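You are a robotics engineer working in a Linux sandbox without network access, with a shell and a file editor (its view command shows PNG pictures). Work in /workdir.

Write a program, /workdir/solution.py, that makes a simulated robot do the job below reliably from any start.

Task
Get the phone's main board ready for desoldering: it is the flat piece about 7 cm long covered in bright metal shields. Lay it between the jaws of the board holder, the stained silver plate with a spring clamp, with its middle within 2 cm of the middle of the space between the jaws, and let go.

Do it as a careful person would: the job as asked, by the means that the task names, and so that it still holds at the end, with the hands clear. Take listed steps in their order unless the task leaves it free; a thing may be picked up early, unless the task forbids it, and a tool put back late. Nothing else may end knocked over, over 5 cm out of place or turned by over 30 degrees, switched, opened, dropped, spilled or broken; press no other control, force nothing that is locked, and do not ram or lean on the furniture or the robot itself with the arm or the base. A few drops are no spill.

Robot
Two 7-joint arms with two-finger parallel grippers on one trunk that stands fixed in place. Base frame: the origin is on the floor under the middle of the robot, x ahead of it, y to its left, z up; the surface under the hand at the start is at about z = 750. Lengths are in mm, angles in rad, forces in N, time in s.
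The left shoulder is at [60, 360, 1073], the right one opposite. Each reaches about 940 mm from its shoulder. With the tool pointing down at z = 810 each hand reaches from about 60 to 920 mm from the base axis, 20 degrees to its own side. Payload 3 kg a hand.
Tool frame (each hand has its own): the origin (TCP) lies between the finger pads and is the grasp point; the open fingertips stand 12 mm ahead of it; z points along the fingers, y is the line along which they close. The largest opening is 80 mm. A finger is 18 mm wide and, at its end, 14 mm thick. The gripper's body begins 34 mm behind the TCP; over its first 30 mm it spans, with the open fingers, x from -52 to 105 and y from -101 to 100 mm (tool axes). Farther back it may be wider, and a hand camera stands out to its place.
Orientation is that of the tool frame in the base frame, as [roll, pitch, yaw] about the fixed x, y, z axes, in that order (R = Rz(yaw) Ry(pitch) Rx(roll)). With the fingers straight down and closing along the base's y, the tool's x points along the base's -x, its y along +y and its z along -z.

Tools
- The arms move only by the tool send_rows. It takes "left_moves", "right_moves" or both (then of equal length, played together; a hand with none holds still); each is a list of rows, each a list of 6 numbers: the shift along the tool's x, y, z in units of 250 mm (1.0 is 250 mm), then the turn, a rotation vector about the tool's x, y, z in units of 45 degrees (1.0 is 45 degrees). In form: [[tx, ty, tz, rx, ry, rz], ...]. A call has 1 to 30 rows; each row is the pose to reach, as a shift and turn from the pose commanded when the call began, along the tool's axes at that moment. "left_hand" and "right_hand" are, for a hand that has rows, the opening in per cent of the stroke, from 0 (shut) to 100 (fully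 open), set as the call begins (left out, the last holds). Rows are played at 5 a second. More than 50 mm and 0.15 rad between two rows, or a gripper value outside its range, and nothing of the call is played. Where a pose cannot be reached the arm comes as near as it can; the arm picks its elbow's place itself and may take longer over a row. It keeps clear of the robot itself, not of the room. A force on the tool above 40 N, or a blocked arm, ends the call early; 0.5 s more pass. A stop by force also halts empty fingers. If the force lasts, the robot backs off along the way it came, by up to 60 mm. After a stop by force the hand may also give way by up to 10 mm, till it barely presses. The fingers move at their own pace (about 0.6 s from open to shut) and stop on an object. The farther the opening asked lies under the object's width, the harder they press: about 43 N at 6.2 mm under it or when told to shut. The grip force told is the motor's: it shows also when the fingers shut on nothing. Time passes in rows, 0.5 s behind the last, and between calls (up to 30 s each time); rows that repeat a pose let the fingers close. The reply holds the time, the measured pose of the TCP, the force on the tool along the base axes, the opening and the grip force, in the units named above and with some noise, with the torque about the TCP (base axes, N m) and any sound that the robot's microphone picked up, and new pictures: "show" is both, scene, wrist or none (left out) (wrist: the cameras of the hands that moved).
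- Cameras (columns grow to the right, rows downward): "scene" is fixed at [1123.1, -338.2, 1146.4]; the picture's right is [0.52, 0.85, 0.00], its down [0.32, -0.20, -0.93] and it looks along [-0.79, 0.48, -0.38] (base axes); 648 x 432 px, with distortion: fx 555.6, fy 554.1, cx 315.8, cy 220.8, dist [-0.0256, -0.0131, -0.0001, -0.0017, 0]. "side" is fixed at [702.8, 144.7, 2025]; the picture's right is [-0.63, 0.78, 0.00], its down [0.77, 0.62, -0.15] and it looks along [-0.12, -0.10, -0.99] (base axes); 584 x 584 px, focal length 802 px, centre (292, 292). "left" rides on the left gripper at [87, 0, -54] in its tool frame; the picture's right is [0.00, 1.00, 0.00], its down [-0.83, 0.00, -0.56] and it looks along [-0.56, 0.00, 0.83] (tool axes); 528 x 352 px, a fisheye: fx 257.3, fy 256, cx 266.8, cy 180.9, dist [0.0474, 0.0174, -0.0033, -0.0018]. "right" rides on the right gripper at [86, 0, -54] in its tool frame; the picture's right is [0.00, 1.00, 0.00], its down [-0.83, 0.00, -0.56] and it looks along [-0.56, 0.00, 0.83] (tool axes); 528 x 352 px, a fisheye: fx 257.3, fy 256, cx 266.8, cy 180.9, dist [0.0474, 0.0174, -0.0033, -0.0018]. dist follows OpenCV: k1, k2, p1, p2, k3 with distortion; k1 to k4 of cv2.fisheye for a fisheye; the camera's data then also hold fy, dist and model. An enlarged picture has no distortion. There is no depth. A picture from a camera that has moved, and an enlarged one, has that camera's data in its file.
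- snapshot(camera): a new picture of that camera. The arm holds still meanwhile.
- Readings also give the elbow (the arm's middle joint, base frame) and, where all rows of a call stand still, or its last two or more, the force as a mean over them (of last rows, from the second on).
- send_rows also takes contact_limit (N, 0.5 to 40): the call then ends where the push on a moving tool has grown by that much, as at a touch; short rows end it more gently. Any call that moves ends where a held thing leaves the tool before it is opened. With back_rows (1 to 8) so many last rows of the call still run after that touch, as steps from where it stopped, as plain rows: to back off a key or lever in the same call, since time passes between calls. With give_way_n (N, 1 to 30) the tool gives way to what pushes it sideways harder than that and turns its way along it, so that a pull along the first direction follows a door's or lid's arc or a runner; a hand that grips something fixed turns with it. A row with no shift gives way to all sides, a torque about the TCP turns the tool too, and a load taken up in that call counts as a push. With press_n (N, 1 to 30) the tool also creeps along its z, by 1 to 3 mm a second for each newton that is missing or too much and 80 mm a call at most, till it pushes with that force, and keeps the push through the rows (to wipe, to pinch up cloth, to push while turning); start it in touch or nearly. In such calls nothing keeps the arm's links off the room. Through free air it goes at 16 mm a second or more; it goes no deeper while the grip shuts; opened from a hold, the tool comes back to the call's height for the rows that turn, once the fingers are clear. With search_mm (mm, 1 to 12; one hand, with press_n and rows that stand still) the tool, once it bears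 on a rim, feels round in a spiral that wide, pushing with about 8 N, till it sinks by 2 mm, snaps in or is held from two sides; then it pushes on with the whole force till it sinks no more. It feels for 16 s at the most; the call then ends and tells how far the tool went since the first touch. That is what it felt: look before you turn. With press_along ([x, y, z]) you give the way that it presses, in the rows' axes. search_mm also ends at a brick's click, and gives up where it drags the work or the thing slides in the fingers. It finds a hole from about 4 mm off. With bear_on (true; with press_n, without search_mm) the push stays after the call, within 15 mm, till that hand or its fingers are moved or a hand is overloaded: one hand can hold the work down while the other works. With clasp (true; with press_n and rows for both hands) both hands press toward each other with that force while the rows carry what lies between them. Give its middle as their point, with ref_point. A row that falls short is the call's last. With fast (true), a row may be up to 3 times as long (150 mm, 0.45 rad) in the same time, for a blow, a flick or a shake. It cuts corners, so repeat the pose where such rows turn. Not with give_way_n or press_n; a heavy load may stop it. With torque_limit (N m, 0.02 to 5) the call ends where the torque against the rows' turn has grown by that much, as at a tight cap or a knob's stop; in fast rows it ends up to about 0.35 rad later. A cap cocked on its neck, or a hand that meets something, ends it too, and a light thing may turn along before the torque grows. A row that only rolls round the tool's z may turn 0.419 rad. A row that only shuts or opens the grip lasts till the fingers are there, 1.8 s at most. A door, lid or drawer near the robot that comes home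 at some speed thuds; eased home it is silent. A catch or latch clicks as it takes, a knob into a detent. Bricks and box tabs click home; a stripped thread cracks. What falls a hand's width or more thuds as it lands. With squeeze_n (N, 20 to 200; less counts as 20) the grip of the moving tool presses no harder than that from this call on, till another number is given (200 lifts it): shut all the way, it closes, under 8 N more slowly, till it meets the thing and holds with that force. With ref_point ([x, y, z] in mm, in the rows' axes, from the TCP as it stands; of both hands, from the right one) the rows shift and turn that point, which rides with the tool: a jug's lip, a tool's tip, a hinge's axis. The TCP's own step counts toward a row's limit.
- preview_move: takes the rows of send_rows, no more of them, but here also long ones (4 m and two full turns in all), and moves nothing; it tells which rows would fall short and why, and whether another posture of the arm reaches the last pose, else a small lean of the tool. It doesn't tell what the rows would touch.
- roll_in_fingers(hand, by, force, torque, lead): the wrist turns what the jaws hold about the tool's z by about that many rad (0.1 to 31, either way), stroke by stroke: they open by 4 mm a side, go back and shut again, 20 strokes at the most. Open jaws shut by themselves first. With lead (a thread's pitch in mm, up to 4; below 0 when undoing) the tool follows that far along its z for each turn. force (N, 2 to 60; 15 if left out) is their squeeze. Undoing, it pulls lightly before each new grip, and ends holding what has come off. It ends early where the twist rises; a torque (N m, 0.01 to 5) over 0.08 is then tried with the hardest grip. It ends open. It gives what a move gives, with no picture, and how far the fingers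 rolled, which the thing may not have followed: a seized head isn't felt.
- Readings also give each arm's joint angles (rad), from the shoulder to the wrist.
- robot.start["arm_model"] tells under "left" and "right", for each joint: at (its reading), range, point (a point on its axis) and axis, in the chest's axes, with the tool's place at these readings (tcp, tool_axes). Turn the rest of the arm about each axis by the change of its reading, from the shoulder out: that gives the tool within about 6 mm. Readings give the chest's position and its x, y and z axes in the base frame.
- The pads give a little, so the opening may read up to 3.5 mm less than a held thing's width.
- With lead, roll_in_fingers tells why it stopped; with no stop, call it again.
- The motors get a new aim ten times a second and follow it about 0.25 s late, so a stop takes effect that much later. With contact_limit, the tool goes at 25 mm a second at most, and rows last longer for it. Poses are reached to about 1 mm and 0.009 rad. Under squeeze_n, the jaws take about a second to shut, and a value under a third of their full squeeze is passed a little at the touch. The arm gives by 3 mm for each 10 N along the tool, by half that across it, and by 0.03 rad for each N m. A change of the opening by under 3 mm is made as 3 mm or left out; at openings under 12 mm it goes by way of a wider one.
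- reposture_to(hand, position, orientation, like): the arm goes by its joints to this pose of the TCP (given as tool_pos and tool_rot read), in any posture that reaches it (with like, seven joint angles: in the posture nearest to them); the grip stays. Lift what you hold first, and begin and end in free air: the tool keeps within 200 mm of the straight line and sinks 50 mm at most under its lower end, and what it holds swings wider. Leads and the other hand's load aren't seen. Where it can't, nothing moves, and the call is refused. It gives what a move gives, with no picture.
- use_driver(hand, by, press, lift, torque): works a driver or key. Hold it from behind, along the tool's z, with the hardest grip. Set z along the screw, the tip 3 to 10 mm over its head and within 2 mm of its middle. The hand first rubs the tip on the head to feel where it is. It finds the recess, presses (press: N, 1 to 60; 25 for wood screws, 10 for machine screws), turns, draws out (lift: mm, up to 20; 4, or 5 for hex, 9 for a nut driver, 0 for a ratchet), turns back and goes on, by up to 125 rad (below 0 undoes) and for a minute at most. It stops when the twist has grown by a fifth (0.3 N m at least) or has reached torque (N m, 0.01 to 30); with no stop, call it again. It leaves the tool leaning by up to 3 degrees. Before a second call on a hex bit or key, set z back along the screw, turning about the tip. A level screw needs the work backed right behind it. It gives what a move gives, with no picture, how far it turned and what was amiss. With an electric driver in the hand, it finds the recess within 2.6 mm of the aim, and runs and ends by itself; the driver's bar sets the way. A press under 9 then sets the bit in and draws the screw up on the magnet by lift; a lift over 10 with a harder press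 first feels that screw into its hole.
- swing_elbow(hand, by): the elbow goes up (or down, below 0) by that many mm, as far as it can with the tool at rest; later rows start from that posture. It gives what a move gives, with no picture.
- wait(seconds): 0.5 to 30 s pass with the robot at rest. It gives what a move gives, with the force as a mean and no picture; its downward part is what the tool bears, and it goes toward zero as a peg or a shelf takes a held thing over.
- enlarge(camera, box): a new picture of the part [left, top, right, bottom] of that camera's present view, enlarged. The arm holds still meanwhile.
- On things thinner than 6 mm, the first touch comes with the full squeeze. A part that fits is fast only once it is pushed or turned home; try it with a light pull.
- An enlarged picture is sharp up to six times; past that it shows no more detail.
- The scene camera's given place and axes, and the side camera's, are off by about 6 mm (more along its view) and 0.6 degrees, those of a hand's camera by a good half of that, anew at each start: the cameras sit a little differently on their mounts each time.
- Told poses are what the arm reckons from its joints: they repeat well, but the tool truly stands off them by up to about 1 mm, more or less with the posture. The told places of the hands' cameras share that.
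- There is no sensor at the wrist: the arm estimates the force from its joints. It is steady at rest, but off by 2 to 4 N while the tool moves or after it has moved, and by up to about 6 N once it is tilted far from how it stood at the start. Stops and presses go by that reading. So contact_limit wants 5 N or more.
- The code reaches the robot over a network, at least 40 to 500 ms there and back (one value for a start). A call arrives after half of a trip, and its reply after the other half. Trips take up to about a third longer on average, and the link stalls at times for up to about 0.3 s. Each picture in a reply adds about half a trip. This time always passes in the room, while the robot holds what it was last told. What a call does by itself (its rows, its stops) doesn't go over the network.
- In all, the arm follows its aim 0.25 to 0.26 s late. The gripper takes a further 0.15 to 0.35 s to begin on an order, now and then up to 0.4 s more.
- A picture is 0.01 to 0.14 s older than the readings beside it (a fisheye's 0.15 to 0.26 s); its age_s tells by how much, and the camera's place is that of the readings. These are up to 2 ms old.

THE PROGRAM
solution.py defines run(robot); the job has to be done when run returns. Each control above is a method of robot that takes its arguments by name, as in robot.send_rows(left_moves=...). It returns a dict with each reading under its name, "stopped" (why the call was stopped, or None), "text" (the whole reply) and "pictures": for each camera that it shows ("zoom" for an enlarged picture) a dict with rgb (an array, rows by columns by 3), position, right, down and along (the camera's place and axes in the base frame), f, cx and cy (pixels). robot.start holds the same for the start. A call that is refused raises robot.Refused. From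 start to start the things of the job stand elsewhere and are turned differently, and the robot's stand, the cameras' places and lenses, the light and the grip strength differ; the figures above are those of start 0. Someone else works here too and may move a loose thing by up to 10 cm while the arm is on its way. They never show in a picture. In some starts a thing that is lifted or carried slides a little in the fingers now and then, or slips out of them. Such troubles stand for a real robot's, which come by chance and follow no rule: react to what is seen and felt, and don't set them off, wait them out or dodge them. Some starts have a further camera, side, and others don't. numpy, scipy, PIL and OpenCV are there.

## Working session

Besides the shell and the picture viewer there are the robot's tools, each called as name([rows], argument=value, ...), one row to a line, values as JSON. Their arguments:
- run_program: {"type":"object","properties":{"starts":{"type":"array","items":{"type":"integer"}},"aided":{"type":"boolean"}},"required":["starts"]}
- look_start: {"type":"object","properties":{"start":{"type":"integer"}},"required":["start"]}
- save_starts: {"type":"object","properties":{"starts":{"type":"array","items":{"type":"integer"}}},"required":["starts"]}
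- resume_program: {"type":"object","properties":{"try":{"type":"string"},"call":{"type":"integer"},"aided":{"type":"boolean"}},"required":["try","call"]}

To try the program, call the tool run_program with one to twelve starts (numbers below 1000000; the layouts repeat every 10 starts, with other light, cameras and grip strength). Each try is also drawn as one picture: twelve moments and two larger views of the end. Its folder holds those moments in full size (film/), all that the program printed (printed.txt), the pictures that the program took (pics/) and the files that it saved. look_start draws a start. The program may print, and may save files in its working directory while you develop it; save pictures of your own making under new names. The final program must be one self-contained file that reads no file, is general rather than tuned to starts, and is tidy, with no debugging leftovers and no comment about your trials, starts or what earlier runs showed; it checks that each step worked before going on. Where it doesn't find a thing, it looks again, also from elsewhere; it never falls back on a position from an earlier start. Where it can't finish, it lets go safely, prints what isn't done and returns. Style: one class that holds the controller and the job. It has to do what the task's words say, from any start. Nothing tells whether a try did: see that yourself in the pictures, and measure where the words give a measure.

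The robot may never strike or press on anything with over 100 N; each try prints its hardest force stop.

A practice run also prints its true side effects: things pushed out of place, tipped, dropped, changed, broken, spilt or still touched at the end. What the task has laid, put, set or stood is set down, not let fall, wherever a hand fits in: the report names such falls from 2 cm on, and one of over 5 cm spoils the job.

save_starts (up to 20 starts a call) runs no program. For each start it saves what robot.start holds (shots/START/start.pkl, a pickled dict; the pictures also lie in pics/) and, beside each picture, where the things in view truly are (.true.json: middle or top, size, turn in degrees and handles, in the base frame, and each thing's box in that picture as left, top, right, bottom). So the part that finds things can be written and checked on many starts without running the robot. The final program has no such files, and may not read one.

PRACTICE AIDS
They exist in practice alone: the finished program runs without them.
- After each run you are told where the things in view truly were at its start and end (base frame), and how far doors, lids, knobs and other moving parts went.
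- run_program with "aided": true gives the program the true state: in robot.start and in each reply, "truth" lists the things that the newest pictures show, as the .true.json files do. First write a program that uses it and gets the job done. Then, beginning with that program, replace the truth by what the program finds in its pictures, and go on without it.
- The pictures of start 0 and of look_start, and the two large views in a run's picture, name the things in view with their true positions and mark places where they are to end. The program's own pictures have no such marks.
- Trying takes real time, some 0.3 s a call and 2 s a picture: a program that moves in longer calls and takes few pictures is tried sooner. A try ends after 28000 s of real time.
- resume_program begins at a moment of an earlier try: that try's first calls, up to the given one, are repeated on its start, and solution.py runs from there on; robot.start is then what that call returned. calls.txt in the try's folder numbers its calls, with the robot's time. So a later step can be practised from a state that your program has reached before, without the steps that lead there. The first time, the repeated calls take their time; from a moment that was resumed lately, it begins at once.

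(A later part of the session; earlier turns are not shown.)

run_program(starts=[20010,20121,20232,20343,20454,20565,20676,20787,20898,20909,21012,21126])

```text
start 20010: the program ran to its end; ended at 130 s after 74 calls; force stops 1, the hardest at 40 N; side effects: none; picture: runs/054_start20010/film.png
truly, at the start (base frame, mm): phone main board middle [612.0, -195.0, 754.0], turned -90.0 degrees; holder jaws top [543.0, 265.0, 772.0], turned -64.0 degrees; ring light thumbscrew middle [538.0, 407.0, 971.0], turned to -0.0 degrees (shut 0.0, open 360.0); focus knob middle [661.0, 374.0, 965.0], turned to -0.2 degrees (shut -300.0, open 300.0); microscope head middle [562.0, 450.0, 1048.0], slid to -0.0 (shut -20.0, open 20.0); holder jaw middle [569.0, 278.0, 771.0], slid to -3.0 (shut -3.0, open 8.0); copper wick end middle [550.0, 306.0, 765.0], turned to 0.0 degrees (shut -60.0, open 60.0); board holder middle [560.0, 273.0, 769.0], turned -64.0 degrees; copper wick middle middle [540.0, 319.0, 764.0], turned to 0.2 degrees (shut -60.0, open 60.0); copper wick root middle [528.0, 331.0, 763.0], turned to 2.2 degrees (shut -60.0, open 60.0); solder paste jar middle [566.0, 370.0, 775.0], turned 10.0 degrees; solder wick spool middle [511.0, 355.0, 764.0], turned -90.0 degrees; soldering iron middle [471.0, 305.0, 764.0], turned 180.0 degrees; glue tube cap middle [666.0, 276.0, 776.0], turned 174.0 degrees; black screwdriver middle [644.0, 284.0, 768.0], turned -174.0 degrees; paste jar lid middle [635.0, 369.0, 764.0], turned -90.0 degrees
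truly, at the end (base frame, mm): phone main board middle [545.0, 262.0, 773.0], turned -64.0 degrees; holder jaws top [543.0, 265.0, 772.0], turned -64.0 degrees; grey screwdriver middle [528.0, 43.0, 761.0], turned 125.0 degrees; flux syringe cap middle [529.0, 10.0, 762.0], turned 118.0 degrees; toothbrush middle [525.0, 117.0, 758.0], turned 129.0 degrees; used wick piece middle [551.0, 86.0, 753.0], turned -90.0 degrees; flux syringe middle [562.0, 28.0, 762.0], turned 118.0 degrees; earpiece speaker middle [554.0, -2.0, 754.0], turned -89.0 degrees; stencil case middle [512.0, -50.0, 754.0], turned -90.0 degrees; plastic pry pick middle [545.0, -50.0, 753.0], turned -90.0 degrees; steel spatula middle [608.0, 107.0, 755.0], turned 128.0 degrees; crumpled tissue middle [600.0, 140.0, 760.0]; charging board middle [627.0, 64.0, 754.0], turned -90.0 degrees; flex cable middle [633.0, 39.0, 755.0], turned -90.0 degrees; alcohol bottle cap middle [697.0, 62.0, 868.0], turned -138.0 degrees; phone battery middle [617.0, -30.0, 760.0], turned -91.0 degrees
truly, parts that move: ring light thumbscrew turns from 0 (shut) to 360 (open) degrees: -0 at the start, -0 to -0 on the way, -0 at the end; focus knob turns from -300 (shut) to 300 (open) degrees: -0.2 at the start, -0.2 to -0.2 on the way, -0.2 at the end; microscope head slides from -20 (shut) to 20 (open) mm: -0 at the start, -0 to -0 on the way, -0 at the end; holder jaw slides from -3 (shut) to 8 (open) mm: -3 at the start, -3 to 1.6 on the way, -0 at the end; copper wick end turns from -60 (shut) to 60 (open) degrees: 0 at the start, 0 to 0 on the way, 0 at the end; copper wick middle turns from -60 (shut) to 60 (open) degrees: 0.2 at the start, 0.2 to 0.2 on the way, 0.2 at the end; copper wick root turns from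 -60 (shut) to 60 (open) degrees: 2.2 at the start, 2.2 to 2.2 on the way, 2.2 at the end; plate temperature dial turns from 0 (shut) to 270 (open) degrees: 0 at the start, 0 to 0 on the way, 0 at the end
attempt: the board has moved
The board is clamped between the jaws of the holder.

start 20121: the program ran to its end; ended at 192 s after 102 calls; force stops 0; side effects: none; picture: runs/054_start20121/film.png
truly, at the start (base frame, mm): phone main board middle [588.0, -278.0, 754.0], turned -90.0 degrees; holder jaws top [543.0, 165.0, 772.0], turned -64.0 degrees; ring light thumbscrew middle [538.0, 307.0, 971.0], turned to -0.0 degrees (shut 0.0, open 360.0); zoom knob middle [522.0, 327.0, 997.0], turned to 0.0 degrees (shut 0.0, open 270.0); soldering iron middle [471.0, 205.0, 764.0], turned 180.0 degrees; microscope head middle [562.0, 350.0, 1048.0], slid to -0.0 (shut -20.0, open 20.0); focus knob middle [661.0, 274.0, 965.0], turned to -0.2 degrees (shut -300.0, open 300.0); board holder middle [560.0, 173.0, 769.0], turned -64.0 degrees; holder jaw middle [569.0, 178.0, 771.0], slid to -3.0 (shut -3.0, open 8.0); copper wick middle middle [540.0, 219.0, 764.0], turned to 0.2 degrees (shut -60.0, open 60.0); copper wick end middle [550.0, 206.0, 765.0], turned to 0.0 degrees (shut -60.0, open 60.0); copper wick root middle [528.0, 231.0, 763.0], turned to 2.2 degrees (shut -60.0, open 60.0); solder wick spool middle [511.0, 255.0, 764.0], turned -90.0 degrees; solder paste jar middle [566.0, 270.0, 775.0], turned 10.0 degrees; toothbrush middle [525.0, 17.0, 758.0], turned 129.0 degrees; black screwdriver middle [644.0, 184.0, 768.0], turned -174.0 degrees
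truly, at the end (base frame, mm): phone main board middle [545.0, 162.0, 773.0], turned -65.0 degrees; holder jaws top [544.0, 165.0, 772.0], turned -64.0 degrees; toothbrush middle [525.0, 17.0, 758.0], turned 129.0 degrees; used wick piece middle [551.0, -14.0, 753.0], turned -90.0 degrees; soldering iron middle [471.0, 205.0, 764.0], turned 180.0 degrees; grey screwdriver middle [528.0, -57.0, 761.0], turned 125.0 degrees; board holder middle [561.0, 174.0, 769.0], turned -64.0 degrees; crumpled tissue middle [600.0, 40.0, 760.0]; holder jaw middle [572.0, 179.0, 771.0], slid to -0.0 (shut -3.0, open 8.0); zoom knob middle [522.0, 327.0, 997.0], turned to 0.0 degrees (shut 0.0, open 270.0); flux syringe cap middle [529.0, -90.0, 762.0], turned 118.0 degrees; steel spatula middle [608.0, 7.0, 755.0], turned 128.0 degrees; flux syringe middle [562.0, -72.0, 762.0], turned 118.0 degrees; copper wick end middle [550.0, 206.0, 765.0], turned to 0.0 degrees (shut -60.0, open 60.0); copper wick middle middle [540.0, 219.0, 764.0], turned to 0.2 degrees (shut -60.0, open 60.0); soldering iron cord middle [491.0, 95.0, 687.0]
truly, parts that move: ring light thumbscrew turns from 0 (shut) to 360 (open) degrees: -0 at the start, -0 to -0 on the way, -0 at the end; zoom knob turns from 0 (shut) to 270 (open) degrees: 0 at the start, 0 to 0 on the way, 0 at the end; microscope head slides from -20 (shut) to 20 (open) mm: -0 at the start, -0 to -0 on the way, -0 at the end; focus knob turns from -300 (shut) to 300 (open) degrees: -0.2 at the start, -0.2 to -0.2 on the way, -0.2 at the end; holder jaw slides from -3 (shut) to 8 (open) mm: -3 at the start, -3 to 1.3 on the way, -0 at the end; copper wick middle turns from -60 (shut) to 60 (open) degrees: 0.2 at the start, 0.2 to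 0.2 on the way, 0.2 at the end; copper wick end turns from -60 (shut) to 60 (open) degrees: 0 at the start, 0 to 0 on the way, 0 at the end; copper wick root turns from -60 (shut) to 60 (open) degrees: 2.2 at the start, 2.2 to 2.2 on the way, 2.2 at the end
attempt: the board has moved
attempt: stopped in row 8 (right hand): the held thing left the tool; the commanded pose is now the measured one
attempt: stopped in row 11 (right hand): the held thing left the tool; the commanded pose is now the measured one
The board is clamped between the jaws of the holder.

start 20232: the program ran to its end; ended at 202 s after 121 calls; force stops 0; side effects: none; picture: runs/054_start20232/film.png
truly, at the start (base frame, mm): phone main board middle [607.0, -195.0, 754.0], turned -90.0 degrees; holder jaws top [543.0, 265.0, 772.0], turned -64.0 degrees; ring light thumbscrew middle [538.0, 407.0, 971.0], turned to -0.0 degrees (shut 0.0, open 360.0); zoom knob middle [522.0, 427.0, 997.0], turned to 0.0 degrees (shut 0.0, open 270.0); microscope head middle [562.0, 450.0, 1048.0], slid to -0.0 (shut -20.0, open 20.0); focus knob middle [661.0, 374.0, 965.0], turned to -0.2 degrees (shut -300.0, open 300.0); soldering iron middle [471.0, 305.0, 764.0], turned 180.0 degrees; holder jaw middle [569.0, 278.0, 771.0], slid to -3.0 (shut -3.0, open 8.0); board holder middle [560.0, 273.0, 769.0], turned -64.0 degrees; toothbrush middle [525.0, 117.0, 758.0], turned 129.0 degrees; stencil case middle [512.0, -50.0, 754.0], turned -90.0 degrees; plastic pry pick middle [545.0, -50.0, 753.0], turned -90.0 degrees; copper wick end middle [550.0, 306.0, 765.0], turned to 0.0 degrees (shut -60.0, open 60.0); copper wick middle middle [540.0, 320.0, 764.0], turned to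 0.2 degrees (shut -60.0, open 60.0); crumpled tissue middle [600.0, 140.0, 760.0]; alcohol bottle cap middle [697.0, 62.0, 868.0], turned -138.0 degrees
truly, at the end (base frame, mm): phone main board middle [545.0, 262.0, 773.0], turned -64.0 degrees; holder jaws top [543.0, 265.0, 772.0], turned -64.0 degrees; grey screwdriver middle [528.0, 43.0, 761.0], turned 125.0 degrees; flux syringe cap middle [529.0, 10.0, 762.0], turned 118.0 degrees; toothbrush middle [525.0, 117.0, 758.0], turned 129.0 degrees; used wick piece middle [551.0, 86.0, 753.0], turned -90.0 degrees; flux syringe middle [562.0, 28.0, 762.0], turned 118.0 degrees; earpiece speaker middle [554.0, -2.0, 754.0], turned -89.0 degrees; stencil case middle [512.0, -50.0, 754.0], turned -90.0 degrees; plastic pry pick middle [545.0, -50.0, 753.0], turned -90.0 degrees; steel spatula middle [608.0, 107.0, 755.0], turned 128.0 degrees; crumpled tissue middle [600.0, 140.0, 760.0]; charging board middle [627.0, 64.0, 754.0], turned -90.0 degrees; flex cable middle [633.0, 39.0, 755.0], turned -90.0 degrees; alcohol bottle cap middle [697.0, 62.0, 868.0], turned -138.0 degrees; phone battery middle [617.0, -30.0, 760.0], turned -91.0 degrees
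truly, parts that move: ring light thumbscrew turns from 0 (shut) to 360 (open) degrees: -0 at the start, -0 to -0 on the way, -0 at the end; zoom knob turns from 0 (shut) to 270 (open) degrees: 0 at the start, 0 to 0 on the way, 0 at the end; microscope head slides from -20 (shut) to 20 (open) mm: -0 at the start, -0 to -0 on the way, -0 at the end; focus knob turns from -300 (shut) to 300 (open) degrees: -0.2 at the start, -0.2 to -0.2 on the way, -0.2 at the end; holder jaw slides from -3 (shut) to 8 (open) mm: -3 at the start, -3 to 0.8 on the way, -0 at the end; copper wick end turns from -60 (shut) to 60 (open) degrees: 0 at the start, 0 to 0 on the way, 0 at the end; copper wick middle turns from -60 (shut) to 60 (open) degrees: 0.2 at the start, 0.2 to 0.2 on the way, 0.2 at the end; plate temperature dial turns from 0 (shut) to 270 (open) degrees: 0 at the start, 0 to 0 on the way, 0 at the end
attempt: stopped in row 5 (right hand): the held thing left the tool; the commanded pose is now the measured one
attempt: the board has moved
The board is clamped between the jaws of the holder.

start 20343: the program ran to its end; ended at 111 s after 59 calls; force stops 0; side effects: none; picture: runs/054_start20343/film.png
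truly, at the start (base frame, mm): phone main board middle [584.0, -218.0, 754.0], turned -90.0 degrees; holder jaws top [543.0, 215.0, 772.0], turned -64.0 degrees; ring light thumbscrew middle [538.0, 357.0, 971.0], turned to -0.0 degrees (shut 0.0, open 360.0); zoom knob middle [522.0, 377.0, 997.0], turned to 0.0 degrees (shut 0.0, open 270.0); microscope head middle [562.0, 400.0, 1048.0], slid to -0.0 (shut -20.0, open 20.0); focus knob middle [661.0, 324.0, 965.0], turned to -0.2 degrees (shut -300.0, open 300.0); soldering iron middle [471.0, 255.0, 764.0], turned 180.0 degrees; holder jaw middle [569.0, 228.0, 771.0], slid to -3.0 (shut -3.0, open 8.0); board holder middle [560.0, 223.0, 769.0], turned -64.0 degrees; copper wick end middle [550.0, 256.0, 765.0], turned to 0.0 degrees (shut -60.0, open 60.0); solder wick spool middle [511.0, 305.0, 764.0], turned -90.0 degrees; solder paste jar middle [566.0, 320.0, 775.0], turned 10.0 degrees; plastic pry pick middle [545.0, -100.0, 753.0], turned -90.0 degrees; black screwdriver middle [644.0, 234.0, 768.0], turned -174.0 degrees; stencil case middle [512.0, -100.0, 754.0], turned -90.0 degrees; glue tube cap middle [666.0, 226.0, 776.0], turned 174.0 degrees
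truly, at the end (base frame, mm): phone main board middle [545.0, 211.0, 773.0], turned -65.0 degrees; holder jaws top [543.0, 215.0, 772.0], turned -64.0 degrees; toothbrush middle [525.0, 67.0, 758.0], turned 129.0 degrees; grey screwdriver middle [528.0, -7.0, 761.0], turned 125.0 degrees; used wick piece middle [551.0, 36.0, 753.0], turned -90.0 degrees; flux syringe cap middle [529.0, -40.0, 762.0], turned 118.0 degrees; flux syringe middle [562.0, -22.0, 762.0], turned 118.0 degrees; crumpled tissue middle [600.0, 90.0, 760.0]; steel spatula middle [608.0, 57.0, 755.0], turned 128.0 degrees; earpiece speaker middle [554.0, -52.0, 754.0], turned -89.0 degrees; stencil case middle [512.0, -100.0, 754.0], turned -90.0 degrees; zoom knob middle [522.0, 377.0, 997.0], turned to 0.0 degrees (shut 0.0, open 270.0); soldering iron middle [471.0, 255.0, 764.0], turned 180.0 degrees; charging board middle [627.0, 14.0, 754.0], turned -90.0 degrees; board holder middle [560.0, 223.0, 769.0], turned -64.0 degrees; plastic pry pick middle [545.0, -100.0, 753.0], turned -90.0 degrees
truly, parts that move: ring light thumbscrew turns from 0 (shut) to 360 (open) degrees: -0 at the start, -0 to -0 on the way, -0 at the end; zoom knob turns from 0 (shut) to 270 (open) degrees: 0 at the start, 0 to 0 on the way, 0 at the end; microscope head slides from -20 (shut) to 20 (open) mm: -0 at the start, -0 to -0 on the way, -0 at the end; focus knob turns from -300 (shut) to 300 (open) degrees: -0.2 at the start, -0.2 to -0.2 on the way, -0.2 at the end; holder jaw slides from -3 (shut) to 8 (open) mm: -3 at the start, -3 to 2.3 on the way, -0 at the end; copper wick end turns from -60 (shut) to 60 (open) degrees: 0 at the start, 0 to 0 on the way, 0 at the end; tweezers arm turns from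 0 (shut) to 3 (open) degrees: -0 at the start, -0 to -0 on the way, -0 at the end; copper wick root turns from -60 (shut) to 60 (open) degrees: 2.2 at the start, 2.2 to 2.2 on the way, 2.2 at the end
The board is clamped between the jaws of the holder.

start 20454: the program ran to its end; ended at 115 s after 63 calls; force stops 0; side effects: none; picture: runs/054_start20454/film.png
truly, at the start (base frame, mm): phone main board middle [581.0, -258.0, 754.0], turned -90.0 degrees; holder jaws top [543.0, 215.0, 772.0], turned -64.0 degrees; ring light thumbscrew middle [538.0, 357.0, 971.0], turned to -0.0 degrees (shut 0.0, open 360.0); zoom knob middle [522.0, 377.0, 997.0], turned to 0.0 degrees (shut 0.0, open 270.0); microscope head middle [562.0, 400.0, 1048.0], slid to -0.0 (shut -20.0, open 20.0); focus knob middle [661.0, 324.0, 965.0], turned to -0.2 degrees (shut -300.0, open 300.0); holder jaw middle [569.0, 228.0, 771.0], slid to -3.0 (shut -3.0, open 8.0); board holder middle [560.0, 223.0, 769.0], turned -64.0 degrees; solder paste jar middle [566.0, 320.0, 775.0], turned 10.0 degrees; soldering iron middle [471.0, 255.0, 764.0], turned 180.0 degrees; solder wick spool middle [511.0, 305.0, 764.0], turned -90.0 degrees; glue tube cap middle [666.0, 226.0, 776.0], turned 174.0 degrees; black screwdriver middle [644.0, 234.0, 768.0], turned -174.0 degrees; glue tube middle [672.0, 285.0, 772.0], turned 174.0 degrees; paste jar lid middle [635.0, 319.0, 764.0], turned -90.0 degrees; green chip middle [608.0, 344.0, 761.0], turned -94.0 degrees
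truly, at the end (base frame, mm): phone main board middle [546.0, 211.0, 773.0], turned -65.0 degrees; holder jaws top [544.0, 215.0, 772.0], turned -64.0 degrees; toothbrush middle [525.0, 67.0, 758.0], turned 129.0 degrees; grey screwdriver middle [528.0, -7.0, 761.0], turned 125.0 degrees; used wick piece middle [551.0, 36.0, 753.0], turned -90.0 degrees; flux syringe cap middle [529.0, -40.0, 762.0], turned 118.0 degrees; flux syringe middle [562.0, -22.0, 762.0], turned 118.0 degrees; crumpled tissue middle [600.0, 90.0, 760.0]; steel spatula middle [608.0, 57.0, 755.0], turned 128.0 degrees; earpiece speaker middle [554.0, -52.0, 754.0], turned -89.0 degrees; stencil case middle [512.0, -100.0, 754.0], turned -90.0 degrees; zoom knob middle [522.0, 377.0, 997.0], turned to 0.0 degrees (shut 0.0, open 270.0); soldering iron middle [471.0, 255.0, 764.0], turned 180.0 degrees; charging board middle [627.0, 14.0, 754.0], turned -90.0 degrees; board holder middle [561.0, 223.0, 769.0], turned -64.0 degrees; plastic pry pick middle [545.0, -100.0, 753.0], turned -90.0 degrees
truly, parts that move: ring light thumbscrew turns from 0 (shut) to 360 (open) degrees: -0 at the start, -0 to -0 on the way, -0 at the end; zoom knob turns from 0 (shut) to 270 (open) degrees: 0 at the start, 0 to 0 on the way, 0 at the end; microscope head slides from -20 (shut) to 20 (open) mm: -0 at the start, -0 to -0 on the way, -0 at the end; focus knob turns from -300 (shut) to 300 (open) degrees: -0.2 at the start, -0.2 to -0.2 on the way, -0.2 at the end; holder jaw slides from -3 (shut) to 8 (open) mm: -3 at the start, -3 to 2.2 on the way, -0 at the end; tweezers arm turns from 0 (shut) to 3 (open) degrees: -0 at the start, -0 to -0 on the way, -0 at the end; copper wick end turns from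 -60 (shut) to 60 (open) degrees: 0 at the start, 0 to 0 on the way, 0 at the end; copper wick root turns from -60 (shut) to 60 (open) degrees: 2.2 at the start, 2.2 to 2.2 on the way, 2.2 at the end
The board is clamped between the jaws of the holder.

start 20565: the program ran to its end; ended at 117 s after 63 calls; force stops 0; side effects: none; picture: runs/054_start20565/film.png
truly, at the start (base frame, mm): phone main board middle [543.0, -255.0, 754.0], turned -90.0 degrees; holder jaws top [493.0, 215.0, 772.0], turned -64.0 degrees; focus knob middle [611.0, 324.0, 965.0], turned to -0.2 degrees (shut -300.0, open 300.0); ring light thumbscrew middle [488.0, 357.0, 971.0], turned to -0.0 degrees (shut 0.0, open 360.0); microscope head middle [512.0, 400.0, 1048.0], slid to -0.0 (shut -20.0, open 20.0); ring light switch middle [580.0, 438.0, 1023.0], turned to 44.0 degrees (shut 0.0, open 44.0); zoom knob middle [472.0, 377.0, 997.0], turned to 0.0 degrees (shut 0.0, open 270.0); steel dipping dish middle [655.0, -360.0, 764.0], turned -90.0 degrees; glue tube cap middle [616.0, 226.0, 776.0], turned 174.0 degrees; glue tube middle [622.0, 285.0, 772.0], turned 174.0 degrees; marker pen middle [653.0, -128.0, 757.0], turned -1.0 degrees; remover needle cap middle [656.0, 275.0, 772.0], turned 57.0 degrees; black screwdriver middle [594.0, 234.0, 768.0], turned -174.0 degrees; glue remover bottle middle [687.0, 254.0, 772.0], turned 57.0 degrees; button flex middle [655.0, 301.0, 764.0], turned -90.0 degrees; holder jaw middle [519.0, 228.0, 771.0], slid to -3.0 (shut -3.0, open 8.0)
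truly, at the end (base frame, mm): phone main board middle [494.0, 211.0, 773.0], turned -64.0 degrees; holder jaws top [493.0, 215.0, 772.0], turned -64.0 degrees; toothbrush middle [475.0, 67.0, 758.0], turned 129.0 degrees; grey screwdriver middle [478.0, -7.0, 761.0], turned 125.0 degrees; used wick piece middle [501.0, 36.0, 753.0], turned -90.0 degrees; flux syringe middle [512.0, -22.0, 762.0], turned 118.0 degrees; flux syringe cap middle [479.0, -40.0, 762.0], turned 118.0 degrees; crumpled tissue middle [550.0, 90.0, 760.0]; steel spatula middle [558.0, 57.0, 755.0], turned 128.0 degrees; ring light thumbscrew middle [488.0, 357.0, 971.0], turned to -0.0 degrees (shut 0.0, open 360.0); alcohol bottle cap middle [647.0, 12.0, 868.0], turned -138.0 degrees; earpiece speaker middle [504.0, -52.0, 754.0], turned -89.0 degrees; charging board middle [577.0, 14.0, 754.0], turned -90.0 degrees; green film scrap middle [587.0, 44.0, 753.0], turned -90.0 degrees; flex cable middle [583.0, -11.0, 755.0], turned -90.0 degrees; dark sim tray middle [602.0, 35.0, 756.0], turned -90.0 degrees
truly, parts that move: focus knob turns from -300 (shut) to 300 (open) degrees: -0.2 at the start, -0.2 to -0.2 on the way, -0.2 at the end; ring light thumbscrew turns from 0 (shut) to 360 (open) degrees: -0 at the start, -0 to -0 on the way, -0 at the end; microscope head slides from -20 (shut) to 20 (open) mm: -0 at the start, -0 to -0 on the way, -0 at the end; ring light switch turns from 0 (shut) to 44 (open) degrees: 44 at the start, 44 to 44 on the way, 44 at the end; zoom knob turns from 0 (shut) to 270 (open) degrees: 0 at the start, 0 to 0 on the way, 0 at the end; holder jaw slides from -3 (shut) to 8 (open) mm: -3 at the start, -3 to 1.5 on the way, -0 at the end; soldering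 station switch turns from 0 (shut) to 44 (open) degrees: -0 at the start, -0 to -0 on the way, -0 at the end; copper wick root turns from -60 (shut) to 60 (open) degrees: 2.2 at the start, 2.2 to 2.2 on the way, 2.2 at the end
The board is clamped between the jaws of the holder.

start 20676: the program ran to its end; ended at 280 s after 145 calls; force stops 0; side effects: none; picture: runs/054_start20676/film.png
truly, at the start (base frame, mm): phone main board middle [609.0, -259.0, 754.0], turned -90.0 degrees; holder jaws top [543.0, 165.0, 772.0], turned -64.0 degrees; ring light thumbscrew middle [538.0, 307.0, 971.0], turned to -0.0 degrees (shut 0.0, open 360.0); zoom knob middle [522.0, 327.0, 997.0], turned to 0.0 degrees (shut 0.0, open 270.0); microscope head middle [562.0, 350.0, 1048.0], slid to -0.0 (shut -20.0, open 20.0); focus knob middle [661.0, 274.0, 965.0], turned to -0.2 degrees (shut -300.0, open 300.0); soldering iron middle [471.0, 205.0, 764.0], turned 180.0 degrees; solder wick spool middle [511.0, 255.0, 764.0], turned -90.0 degrees; holder jaw middle [569.0, 178.0, 771.0], slid to -3.0 (shut -3.0, open 8.0); board holder middle [560.0, 173.0, 769.0], turned -64.0 degrees; stencil case middle [512.0, -150.0, 754.0], turned -90.0 degrees; plastic pry pick middle [545.0, -150.0, 753.0], turned -90.0 degrees; solder paste jar middle [566.0, 270.0, 775.0], turned 10.0 degrees; flux syringe cap middle [529.0, -90.0, 762.0], turned 118.0 degrees; earpiece speaker middle [554.0, -102.0, 754.0], turned -89.0 degrees; phone battery middle [617.0, -130.0, 760.0], turned -91.0 degrees
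truly, at the end (base frame, mm): phone main board middle [546.0, 162.0, 774.0], turned -65.0 degrees; holder jaws top [544.0, 165.0, 772.0], turned -64.0 degrees; toothbrush middle [525.0, 17.0, 758.0], turned 129.0 degrees; soldering iron middle [471.0, 205.0, 764.0], turned 180.0 degrees; used wick piece middle [551.0, -14.0, 753.0], turned -90.0 degrees; grey screwdriver middle [528.0, -57.0, 761.0], turned 125.0 degrees; board holder middle [561.0, 174.0, 769.0], turned -64.0 degrees; crumpled tissue middle [600.0, 40.0, 760.0]; holder jaw middle [572.0, 179.0, 771.0], slid to -0.0 (shut -3.0, open 8.0); zoom knob middle [522.0, 327.0, 997.0], turned to 0.0 degrees (shut 0.0, open 270.0); steel spatula middle [608.0, 7.0, 755.0], turned 128.0 degrees; flux syringe cap middle [529.0, -90.0, 762.0], turned 118.0 degrees; copper wick end middle [550.0, 206.0, 765.0], turned to 0.0 degrees (shut -60.0, open 60.0); flux syringe middle [562.0, -72.0, 762.0], turned 118.0 degrees; copper wick middle middle [540.0, 219.0, 764.0], turned to 0.2 degrees (shut -60.0, open 60.0); copper wick root middle [528.0, 231.0, 763.0], turned to 2.2 degrees (shut -60.0, open 60.0)
truly, parts that move: ring light thumbscrew turns from 0 (shut) to 360 (open) degrees: -0 at the start, -0 to -0 on the way, -0 at the end; zoom knob turns from 0 (shut) to 270 (open) degrees: 0 at the start, 0 to 0 on the way, 0 at the end; microscope head slides from -20 (shut) to 20 (open) mm: -0 at the start, -0 to -0 on the way, -0 at the end; focus knob turns from -300 (shut) to 300 (open) degrees: -0.2 at the start, -0.2 to -0.2 on the way, -0.2 at the end; holder jaw slides from -3 (shut) to 8 (open) mm: -3 at the start, -3 to 3.2 on the way, -0 at the end; tweezers arm turns from 0 (shut) to 3 (open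) degrees: -0 at the start, -0 to -0 on the way, -0 at the end; copper wick middle turns from -60 (shut) to 60 (open) degrees: 0.2 at the start, 0.2 to 0.2 on the way, 0.2 at the end; copper wick root turns from -60 (shut) to 60 (open) degrees: 2.2 at the start, 2.2 to 2.2 on the way, 2.2 at the end
attempt: the board has moved
attempt: a finger has come down on something
attempt: stopped in row 5 (right hand): the held thing left the tool; the commanded pose is now the measured one
The board is clamped between the jaws of the holder.

start 20787: the program ran to its end; ended at 117 s after 61 calls; force stops 0; side effects: none; picture: runs/054_start20787/film.png
truly, at the start (base frame, mm): phone main board middle [617.0, -266.0, 754.0], turned -90.0 degrees; holder jaws top [543.0, 215.0, 772.0], turned -64.0 degrees; focus knob middle [661.0, 324.0, 965.0], turned to -0.2 degrees (shut -300.0, open 300.0); ring light thumbscrew middle [538.0, 357.0, 971.0], turned to -0.0 degrees (shut 0.0, open 360.0); glue tube cap middle [666.0, 226.0, 776.0], turned 174.0 degrees; black screwdriver middle [644.0, 235.0, 768.0], turned -174.0 degrees; zoom knob middle [522.0, 377.0, 997.0], turned to 0.0 degrees (shut 0.0, open 270.0); holder jaw middle [569.0, 228.0, 771.0], slid to -3.0 (shut -3.0, open 8.0); glue tube middle [672.0, 285.0, 772.0], turned 174.0 degrees; board holder middle [560.0, 223.0, 769.0], turned -64.0 degrees; microscope head middle [562.0, 400.0, 1048.0], slid to -0.0 (shut -20.0, open 20.0); remover needle cap middle [706.0, 275.0, 772.0], turned 57.0 degrees; clear dust cap middle [731.0, 170.0, 771.0], turned -85.0 degrees; copper wick end middle [550.0, 256.0, 765.0], turned to 0.0 degrees (shut -60.0, open 60.0); alcohol bottle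 cap middle [697.0, 12.0, 868.0], turned -138.0 degrees; glue remover bottle middle [737.0, 254.0, 772.0], turned 57.0 degrees
truly, at the end (base frame, mm): phone main board middle [546.0, 211.0, 773.0], turned -65.0 degrees; holder jaws top [543.0, 215.0, 772.0], turned -64.0 degrees; toothbrush middle [525.0, 67.0, 758.0], turned 129.0 degrees; grey screwdriver middle [528.0, -7.0, 761.0], turned 125.0 degrees; used wick piece middle [551.0, 36.0, 753.0], turned -90.0 degrees; flux syringe cap middle [529.0, -40.0, 762.0], turned 118.0 degrees; flux syringe middle [562.0, -22.0, 762.0], turned 118.0 degrees; crumpled tissue middle [600.0, 90.0, 760.0]; steel spatula middle [608.0, 57.0, 755.0], turned 128.0 degrees; earpiece speaker middle [554.0, -52.0, 754.0], turned -89.0 degrees; stencil case middle [512.0, -100.0, 754.0], turned -90.0 degrees; zoom knob middle [522.0, 377.0, 997.0], turned to 0.0 degrees (shut 0.0, open 270.0); soldering iron middle [471.0, 255.0, 764.0], turned 180.0 degrees; charging board middle [627.0, 14.0, 754.0], turned -90.0 degrees; board holder middle [560.0, 223.0, 769.0], turned -64.0 degrees; plastic pry pick middle [545.0, -100.0, 753.0], turned -90.0 degrees
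truly, parts that move: focus knob turns from -300 (shut) to 300 (open) degrees: -0.2 at the start, -0.2 to -0.2 on the way, -0.2 at the end; ring light thumbscrew turns from 0 (shut) to 360 (open) degrees: -0 at the start, -0 to -0 on the way, -0 at the end; zoom knob turns from 0 (shut) to 270 (open) degrees: 0 at the start, 0 to 0 on the way, 0 at the end; holder jaw slides from -3 (shut) to 8 (open) mm: -3 at the start, -3 to 2.4 on the way, 0.7 at the end; microscope head slides from -20 (shut) to 20 (open) mm: -0 at the start, -0 to -0 on the way, -0 at the end; copper wick end turns from -60 (shut) to 60 (open) degrees: 0 at the start, 0 to 0 on the way, 0 at the end; tweezers arm turns from 0 (shut) to 3 (open) degrees: -0 at the start, -0 to -0 on the way, -0 at the end; copper wick middle turns from -60 (shut) to 60 (open) degrees: 0.2 at the start, 0.2 to 0.2 on the way, 0.2 at the end
The board is clamped between the jaws of the holder.

start 20898: the program ran to its end; ended at 267 s after 129 calls; force stops 2, the hardest at 40 N; side effects: none; picture: runs/054_start20898/film.png
truly, at the start (base frame, mm): phone main board middle [616.0, -245.0, 754.0], turned -90.0 degrees; holder jaws top [543.0, 215.0, 772.0], turned -64.0 degrees; ring light thumbscrew middle [538.0, 357.0, 971.0], turned to -0.0 degrees (shut 0.0, open 360.0); zoom knob middle [522.0, 377.0, 997.0], turned to 0.0 degrees (shut 0.0, open 270.0); microscope head middle [562.0, 400.0, 1048.0], slid to -0.0 (shut -20.0, open 20.0); focus knob middle [661.0, 324.0, 965.0], turned to -0.2 degrees (shut -300.0, open 300.0); stencil case middle [512.0, -100.0, 754.0], turned -90.0 degrees; soldering iron middle [471.0, 255.0, 764.0], turned 180.0 degrees; plastic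 pry pick middle [545.0, -100.0, 753.0], turned -90.0 degrees; board holder middle [560.0, 223.0, 769.0], turned -64.0 degrees; holder jaw middle [569.0, 228.0, 771.0], slid to -3.0 (shut -3.0, open 8.0); solder wick spool middle [511.0, 305.0, 764.0], turned -90.0 degrees; flux syringe cap middle [529.0, -40.0, 762.0], turned 118.0 degrees; earpiece speaker middle [554.0, -52.0, 754.0], turned -89.0 degrees; phone battery middle [617.0, -80.0, 760.0], turned -91.0 degrees; solder paste jar middle [566.0, 320.0, 775.0], turned 10.0 degrees
truly, at the end (base frame, mm): phone main board middle [546.0, 211.0, 773.0], turned -65.0 degrees; holder jaws top [544.0, 215.0, 772.0], turned -64.0 degrees; toothbrush middle [525.0, 67.0, 758.0], turned 129.0 degrees; grey screwdriver middle [528.0, -7.0, 761.0], turned 125.0 degrees; used wick piece middle [551.0, 36.0, 753.0], turned -90.0 degrees; flux syringe cap middle [529.0, -40.0, 762.0], turned 118.0 degrees; flux syringe middle [562.0, -22.0, 762.0], turned 118.0 degrees; crumpled tissue middle [600.0, 90.0, 760.0]; steel spatula middle [608.0, 57.0, 755.0], turned 128.0 degrees; earpiece speaker middle [554.0, -52.0, 754.0], turned -89.0 degrees; stencil case middle [512.0, -100.0, 754.0], turned -90.0 degrees; zoom knob middle [522.0, 377.0, 997.0], turned to 0.0 degrees (shut 0.0, open 270.0); soldering iron middle [471.0, 255.0, 764.0], turned 180.0 degrees; charging board middle [627.0, 14.0, 754.0], turned -90.0 degrees; board holder middle [561.0, 224.0, 769.0], turned -64.0 degrees; plastic pry pick middle [545.0, -100.0, 753.0], turned -90.0 degrees
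truly, parts that move: ring light thumbscrew turns from 0 (shut) to 360 (open) degrees: -0 at the start, -0 to -0 on the way, -0 at the end; zoom knob turns from 0 (shut) to 270 (open) degrees: 0 at the start, 0 to 0 on the way, 0 at the end; microscope head slides from -20 (shut) to 20 (open) mm: -0 at the start, -0 to -0 on the way, -0 at the end; focus knob turns from -300 (shut) to 300 (open) degrees: -0.2 at the start, -0.2 to -0.2 on the way, -0.2 at the end; holder jaw slides from -3 (shut) to 8 (open) mm: -3 at the start, -3 to 2.9 on the way, -0 at the end; tweezers arm turns from 0 (shut) to 3 (open) degrees: -0 at the start, -0 to -0 on the way, -0 at the end; copper wick end turns from -60 (shut) to 60 (open) degrees: 0 at the start, 0 to 0 on the way, 0 at the end; copper wick root turns from -60 (shut) to 60 (open) degrees: 2.2 at the start, 2.2 to 2.2 on the way, 2.2 at the end
attempt: stopped in row 4 (right hand): the held thing left the tool; the commanded pose is now the measured one
attempt: stopped in row 4 (right hand): the held thing left the tool; the commanded pose is now the measured one
attempt: stopped in row 5 (right hand): the held thing left the tool; the commanded pose is now the measured one
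attempt: stopped in row 8 (right hand): the held thing left the tool; the commanded pose is now the measured one
The board is clamped between the jaws of the holder.

start 20909: the program ran to its end; ended at 122 s after 66 calls; force stops 0; side effects: none; picture: runs/054_start20909/film.png
truly, at the start (base frame, mm): phone main board middle [587.0, -168.0, 754.0], turned -90.0 degrees; holder jaws top [543.0, 265.0, 772.0], turned -64.0 degrees; ring light thumbscrew middle [538.0, 407.0, 971.0], turned to -0.0 degrees (shut 0.0, open 360.0); zoom knob middle [522.0, 427.0, 997.0], turned to 0.0 degrees (shut 0.0, open 270.0); microscope head middle [562.0, 450.0, 1048.0], slid to -0.0 (shut -20.0, open 20.0); focus knob middle [661.0, 374.0, 965.0], turned to -0.2 degrees (shut -300.0, open 300.0); soldering iron middle [471.0, 305.0, 764.0], turned 180.0 degrees; solder wick spool middle [511.0, 355.0, 764.0], turned -90.0 degrees; holder jaw middle [569.0, 278.0, 771.0], slid to -3.0 (shut -3.0, open 8.0); board holder middle [560.0, 273.0, 769.0], turned -64.0 degrees; solder paste jar middle [566.0, 370.0, 775.0], turned 10.0 degrees; grey chip middle [596.0, 408.0, 761.0], turned -94.0 degrees; green chip middle [608.0, 394.0, 761.0], turned -94.0 degrees; plastic pry pick middle [545.0, -50.0, 753.0], turned -90.0 degrees; stencil case middle [512.0, -50.0, 754.0], turned -90.0 degrees; black screwdriver middle [644.0, 284.0, 768.0], turned -174.0 degrees
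truly, at the end (base frame, mm): phone main board middle [545.0, 263.0, 773.0], turned -65.0 degrees; holder jaws top [543.0, 265.0, 772.0], turned -64.0 degrees; grey screwdriver middle [528.0, 43.0, 761.0], turned 125.0 degrees; flux syringe cap middle [529.0, 10.0, 762.0], turned 118.0 degrees; toothbrush middle [525.0, 117.0, 758.0], turned 129.0 degrees; used wick piece middle [551.0, 86.0, 753.0], turned -90.0 degrees; flux syringe middle [562.0, 28.0, 762.0], turned 118.0 degrees; earpiece speaker middle [554.0, -2.0, 754.0], turned -89.0 degrees; stencil case middle [512.0, -50.0, 754.0], turned -90.0 degrees; plastic pry pick middle [545.0, -50.0, 753.0], turned -90.0 degrees; steel spatula middle [608.0, 107.0, 755.0], turned 128.0 degrees; crumpled tissue middle [600.0, 140.0, 760.0]; charging board middle [627.0, 64.0, 754.0], turned -90.0 degrees; flex cable middle [633.0, 39.0, 755.0], turned -90.0 degrees; phone battery middle [617.0, -30.0, 760.0], turned -91.0 degrees; alcohol bottle cap middle [697.0, 62.0, 868.0], turned -138.0 degrees
truly, parts that move: ring light thumbscrew turns from 0 (shut) to 360 (open) degrees: -0 at the start, -0 to -0 on the way, -0 at the end; zoom knob turns from 0 (shut) to 270 (open) degrees: 0 at the start, 0 to 0 on the way, 0 at the end; microscope head slides from -20 (shut) to 20 (open) mm: -0 at the start, -0 to -0 on the way, -0 at the end; focus knob turns from -300 (shut) to 300 (open) degrees: -0.2 at the start, -0.2 to -0.2 on the way, -0.2 at the end; holder jaw slides from -3 (shut) to 8 (open) mm: -3 at the start, -3 to 1.5 on the way, -0 at the end; plate temperature dial turns from 0 (shut) to 270 (open) degrees: 0 at the start, 0 to 0 on the way, 0 at the end; copper wick root turns from -60 (shut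) to 60 (open) degrees: 2.2 at the start, 2.2 to 2.2 on the way, 2.2 at the end; copper wick end turns from -60 (shut) to 60 (open) degrees: 0 at the start, 0 to 0 on the way, 0 at the end
The board is clamped between the jaws of the holder.

start 21012: the program ran to its end; ended at 213 s after 111 calls; force stops 0; side effects: none; picture: runs/054_start21012/film.png
truly, at the start (base frame, mm): phone main board middle [607.0, -195.0, 754.0], turned -90.0 degrees; holder jaws top [543.0, 265.0, 772.0], turned -64.0 degrees; focus knob middle [661.0, 374.0, 965.0], turned to -0.2 degrees (shut -300.0, open 300.0); ring light thumbscrew middle [538.0, 407.0, 971.0], turned to -0.0 degrees (shut 0.0, open 360.0); zoom knob middle [522.0, 427.0, 997.0], turned to 0.0 degrees (shut 0.0, open 270.0); microscope head middle [562.0, 450.0, 1048.0], slid to -0.0 (shut -20.0, open 20.0); holder jaw middle [569.0, 278.0, 771.0], slid to -3.0 (shut -3.0, open 8.0); glue tube cap middle [666.0, 276.0, 776.0], turned 174.0 degrees; black screwdriver middle [644.0, 285.0, 768.0], turned -174.0 degrees; board holder middle [560.0, 273.0, 769.0], turned -64.0 degrees; copper wick end middle [550.0, 306.0, 765.0], turned to 0.0 degrees (shut -60.0, open 60.0); glue tube middle [672.0, 335.0, 772.0], turned 174.0 degrees; copper wick middle middle [540.0, 320.0, 764.0], turned to 0.2 degrees (shut -60.0, open 60.0); solder paste jar middle [566.0, 370.0, 775.0], turned 10.0 degrees; stencil case middle [512.0, -50.0, 754.0], turned -90.0 degrees; copper wick root middle [528.0, 331.0, 763.0], turned to 2.2 degrees (shut -60.0, open 60.0)
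truly, at the end (base frame, mm): phone main board middle [545.0, 262.0, 773.0], turned -65.0 degrees; holder jaws top [544.0, 266.0, 772.0], turned -64.0 degrees; grey screwdriver middle [528.0, 43.0, 761.0], turned 125.0 degrees; flux syringe cap middle [529.0, 10.0, 762.0], turned 118.0 degrees; toothbrush middle [525.0, 117.0, 758.0], turned 129.0 degrees; used wick piece middle [551.0, 86.0, 753.0], turned -90.0 degrees; flux syringe middle [562.0, 28.0, 762.0], turned 118.0 degrees; earpiece speaker middle [554.0, -2.0, 754.0], turned -89.0 degrees; stencil case middle [512.0, -50.0, 754.0], turned -90.0 degrees; plastic pry pick middle [545.0, -50.0, 753.0], turned -90.0 degrees; steel spatula middle [608.0, 107.0, 755.0], turned 128.0 degrees; crumpled tissue middle [600.0, 140.0, 760.0]; charging board middle [627.0, 64.0, 754.0], turned -90.0 degrees; flex cable middle [633.0, 39.0, 755.0], turned -90.0 degrees; alcohol bottle cap middle [697.0, 62.0, 868.0], turned -138.0 degrees; phone battery middle [617.0, -30.0, 760.0], turned -91.0 degrees
truly, parts that move: focus knob turns from -300 (shut) to 300 (open) degrees: -0.2 at the start, -0.2 to -0.2 on the way, -0.2 at the end; ring light thumbscrew turns from 0 (shut) to 360 (open) degrees: -0 at the start, -0 to -0 on the way, -0 at the end; zoom knob turns from 0 (shut) to 270 (open) degrees: 0 at the start, 0 to 0 on the way, 0 at the end; microscope head slides from -20 (shut) to 20 (open) mm: -0 at the start, -0 to -0 on the way, -0 at the end; holder jaw slides from -3 (shut) to 8 (open) mm: -3 at the start, -3 to 1.7 on the way, -0 at the end; copper wick end turns from -60 (shut) to 60 (open) degrees: 0 at the start, 0 to 0 on the way, 0 at the end; copper wick middle turns from -60 (shut) to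 60 (open) degrees: 0.2 at the start, 0.2 to 0.2 on the way, 0.2 at the end; copper wick root turns from -60 (shut) to 60 (open) degrees: 2.2 at the start, 2.2 to 2.2 on the way, 2.2 at the end
attempt: stopped in row 15 (left hand): the held thing left the tool; the commanded pose is now the measured one
The board is clamped between the jaws of the holder.

start 21126: the program ran to its end; ended at 119 s after 62 calls; force stops 0; side effects: none; picture: runs/054_start21126/film.png
truly, at the start (base frame, mm): phone main board middle [609.0, -259.0, 754.0], turned -90.0 degrees; holder jaws top [543.0, 165.0, 772.0], turned -64.0 degrees; focus knob middle [661.0, 274.0, 965.0], turned to -0.2 degrees (shut -300.0, open 300.0); ring light thumbscrew middle [538.0, 307.0, 971.0], turned to -0.0 degrees (shut 0.0, open 360.0); zoom knob middle [522.0, 327.0, 997.0], turned to 0.0 degrees (shut 0.0, open 270.0); holder jaw middle [569.0, 178.0, 771.0], slid to -3.0 (shut -3.0, open 8.0); microscope head middle [562.0, 350.0, 1048.0], slid to -0.0 (shut -20.0, open 20.0); board holder middle [560.0, 173.0, 769.0], turned -64.0 degrees; copper wick end middle [550.0, 206.0, 765.0], turned to 0.0 degrees (shut -60.0, open 60.0); black screwdriver middle [644.0, 184.0, 768.0], turned -174.0 degrees; copper wick middle middle [540.0, 219.0, 764.0], turned to 0.2 degrees (shut -60.0, open 60.0); glue tube cap middle [666.0, 176.0, 776.0], turned 174.0 degrees; copper wick root middle [528.0, 231.0, 763.0], turned to 2.2 degrees (shut -60.0, open 60.0); crumpled tissue middle [600.0, 40.0, 760.0]; soldering iron middle [471.0, 205.0, 764.0], turned 180.0 degrees; alcohol bottle cap middle [697.0, -38.0, 868.0], turned -138.0 degrees
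truly, at the end (base frame, mm): phone main board middle [545.0, 161.0, 773.0], turned -65.0 degrees; holder jaws top [543.0, 165.0, 772.0], turned -65.0 degrees; toothbrush middle [525.0, 17.0, 758.0], turned 129.0 degrees; soldering iron middle [471.0, 205.0, 764.0], turned 180.0 degrees; used wick piece middle [551.0, -14.0, 753.0], turned -90.0 degrees; grey screwdriver middle [528.0, -57.0, 761.0], turned 125.0 degrees; board holder middle [560.0, 174.0, 769.0], turned -65.0 degrees; crumpled tissue middle [600.0, 40.0, 760.0]; holder jaw middle [572.0, 179.0, 771.0], slid to -0.0 (shut -3.0, open 8.0); zoom knob middle [522.0, 327.0, 997.0], turned to 0.0 degrees (shut 0.0, open 270.0); flux syringe cap middle [529.0, -90.0, 762.0], turned 118.0 degrees; steel spatula middle [608.0, 7.0, 755.0], turned 128.0 degrees; flux syringe middle [562.0, -72.0, 762.0], turned 118.0 degrees; copper wick end middle [550.0, 206.0, 765.0], turned to 0.0 degrees (shut -60.0, open 60.0); copper wick middle middle [540.0, 219.0, 764.0], turned to 0.2 degrees (shut -60.0, open 60.0); soldering iron cord middle [491.0, 95.0, 687.0]
truly, parts that move: focus knob turns from -300 (shut) to 300 (open) degrees: -0.2 at the start, -0.2 to -0.2 on the way, -0.2 at the end; ring light thumbscrew turns from 0 (shut) to 360 (open) degrees: -0 at the start, -0 to -0 on the way, -0 at the end; zoom knob turns from 0 (shut) to 270 (open) degrees: 0 at the start, 0 to 0 on the way, 0 at the end; holder jaw slides from -3 (shut) to 8 (open) mm: -3 at the start, -3 to 1.2 on the way, -0 at the end; microscope head slides from -20 (shut) to 20 (open) mm: -0 at the start, -0 to -0 on the way, -0 at the end; copper wick end turns from -60 (shut) to 60 (open) degrees: 0 at the start, 0 to 0 on the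 way, 0 at the end; copper wick middle turns from -60 (shut) to 60 (open) degrees: 0.2 at the start, 0.2 to 0.2 on the way, 0.2 at the end; copper wick root turns from -60 (shut) to 60 (open) degrees: 2.2 at the start, 2.2 to 2.2 on the way, 2.2 at the end
The board is clamped between the jaws of the holder.
```

```bash
cd /workdir && ls -la solution.py && wc -l solution.py && python -m py_compile solution.py && echo compiled && grep -nE "open\(|truth|pickle|imwrite|\.save\(" solution.py; ls; ls -d */ | head -50; cat mont.py
```

```text
-rw-r--r-- 1 agent agent 51576 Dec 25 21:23 solution.py
1048 solution.py
compiled
Q.pkl
__pycache__
ba.py
bk.py
bm.py
body.py
c_models_v1.py
d_vision_v1.py
dev.py
e1.py
e_job_v1.py
e_job_v2.py
e_job_v3.py
e_job_v4.py
e_job_v5.py
ed.py
final_v1.py
g1.pkl
g1.py
g2.py
g3.py
g4.pkl
g4.py
h.sh
hm.py
lib.py
lp.py
match.py
mk.sh
mont.py
n.sh
off.py
off2.py
off2n.py
off3.py
off3n.py
off4.py
pics
pics.py
runs
s.sh
shots
sift.py
sl.py
solution.py
src
st.py
start0
t.sh
t1.py
t2.py
t3.py
tools.py
top.py
v1.py
view
vt.py
x1.py
x11.py
x12.py
x13.py
x14.py
x2.py
x3.py
x4.py
x5.py
x6.py
x7.py
x8.py
x9.py
xr.py
xr1.py
__pycache__/
pics/
runs/
shots/
src/
start0/
view/
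import sys,glob,cv2,numpy as np
run=sys.argv[1]; t0,t1=float(sys.argv[2]),float(sys.argv[3]); size=int(sys.argv[4]); n=int(sys.argv[5])
L=[l.split() for l in open(f'runs/{run}/calls.txt') if l[0].isdigit()]
T={int(l[0]):float(l[1]) for l in L}
fs=sorted(glob.glob(f'runs/{run}/pics/*_zoom.png'),key=lambda f:int(f.split('/')[-1].split('_')[0]))
ims=[]
for f in fs:
    k=int(f.split('/')[-1].split('_')[0]); t=T.get(k,-1)
    if t0<=t<=t1:
        im=cv2.imread(f); s=size/max(im.shape[:2]); im=cv2.resize(im,None,fx=s,fy=s,interpolation=cv2.INTER_AREA)
        c=np.zeros((size*3//4,size,3),np.uint8); im=cv2.resize(im,(size,size*3//4),interpolation=cv2.INTER_AREA); c[:]=im
        cv2.putText(c,f'{k} {t:.0f}s',(2,14),0,0.45,(0,255,255),1); ims.append(c)
while len(ims)%n: ims.append(np.zeros_like(ims[0]))
cv2.imwrite('view/m.png',np.vstack([np.hstack(ims[i:i+n]) for i in range(0,len(ims),n)]))
print(len(ims))
```

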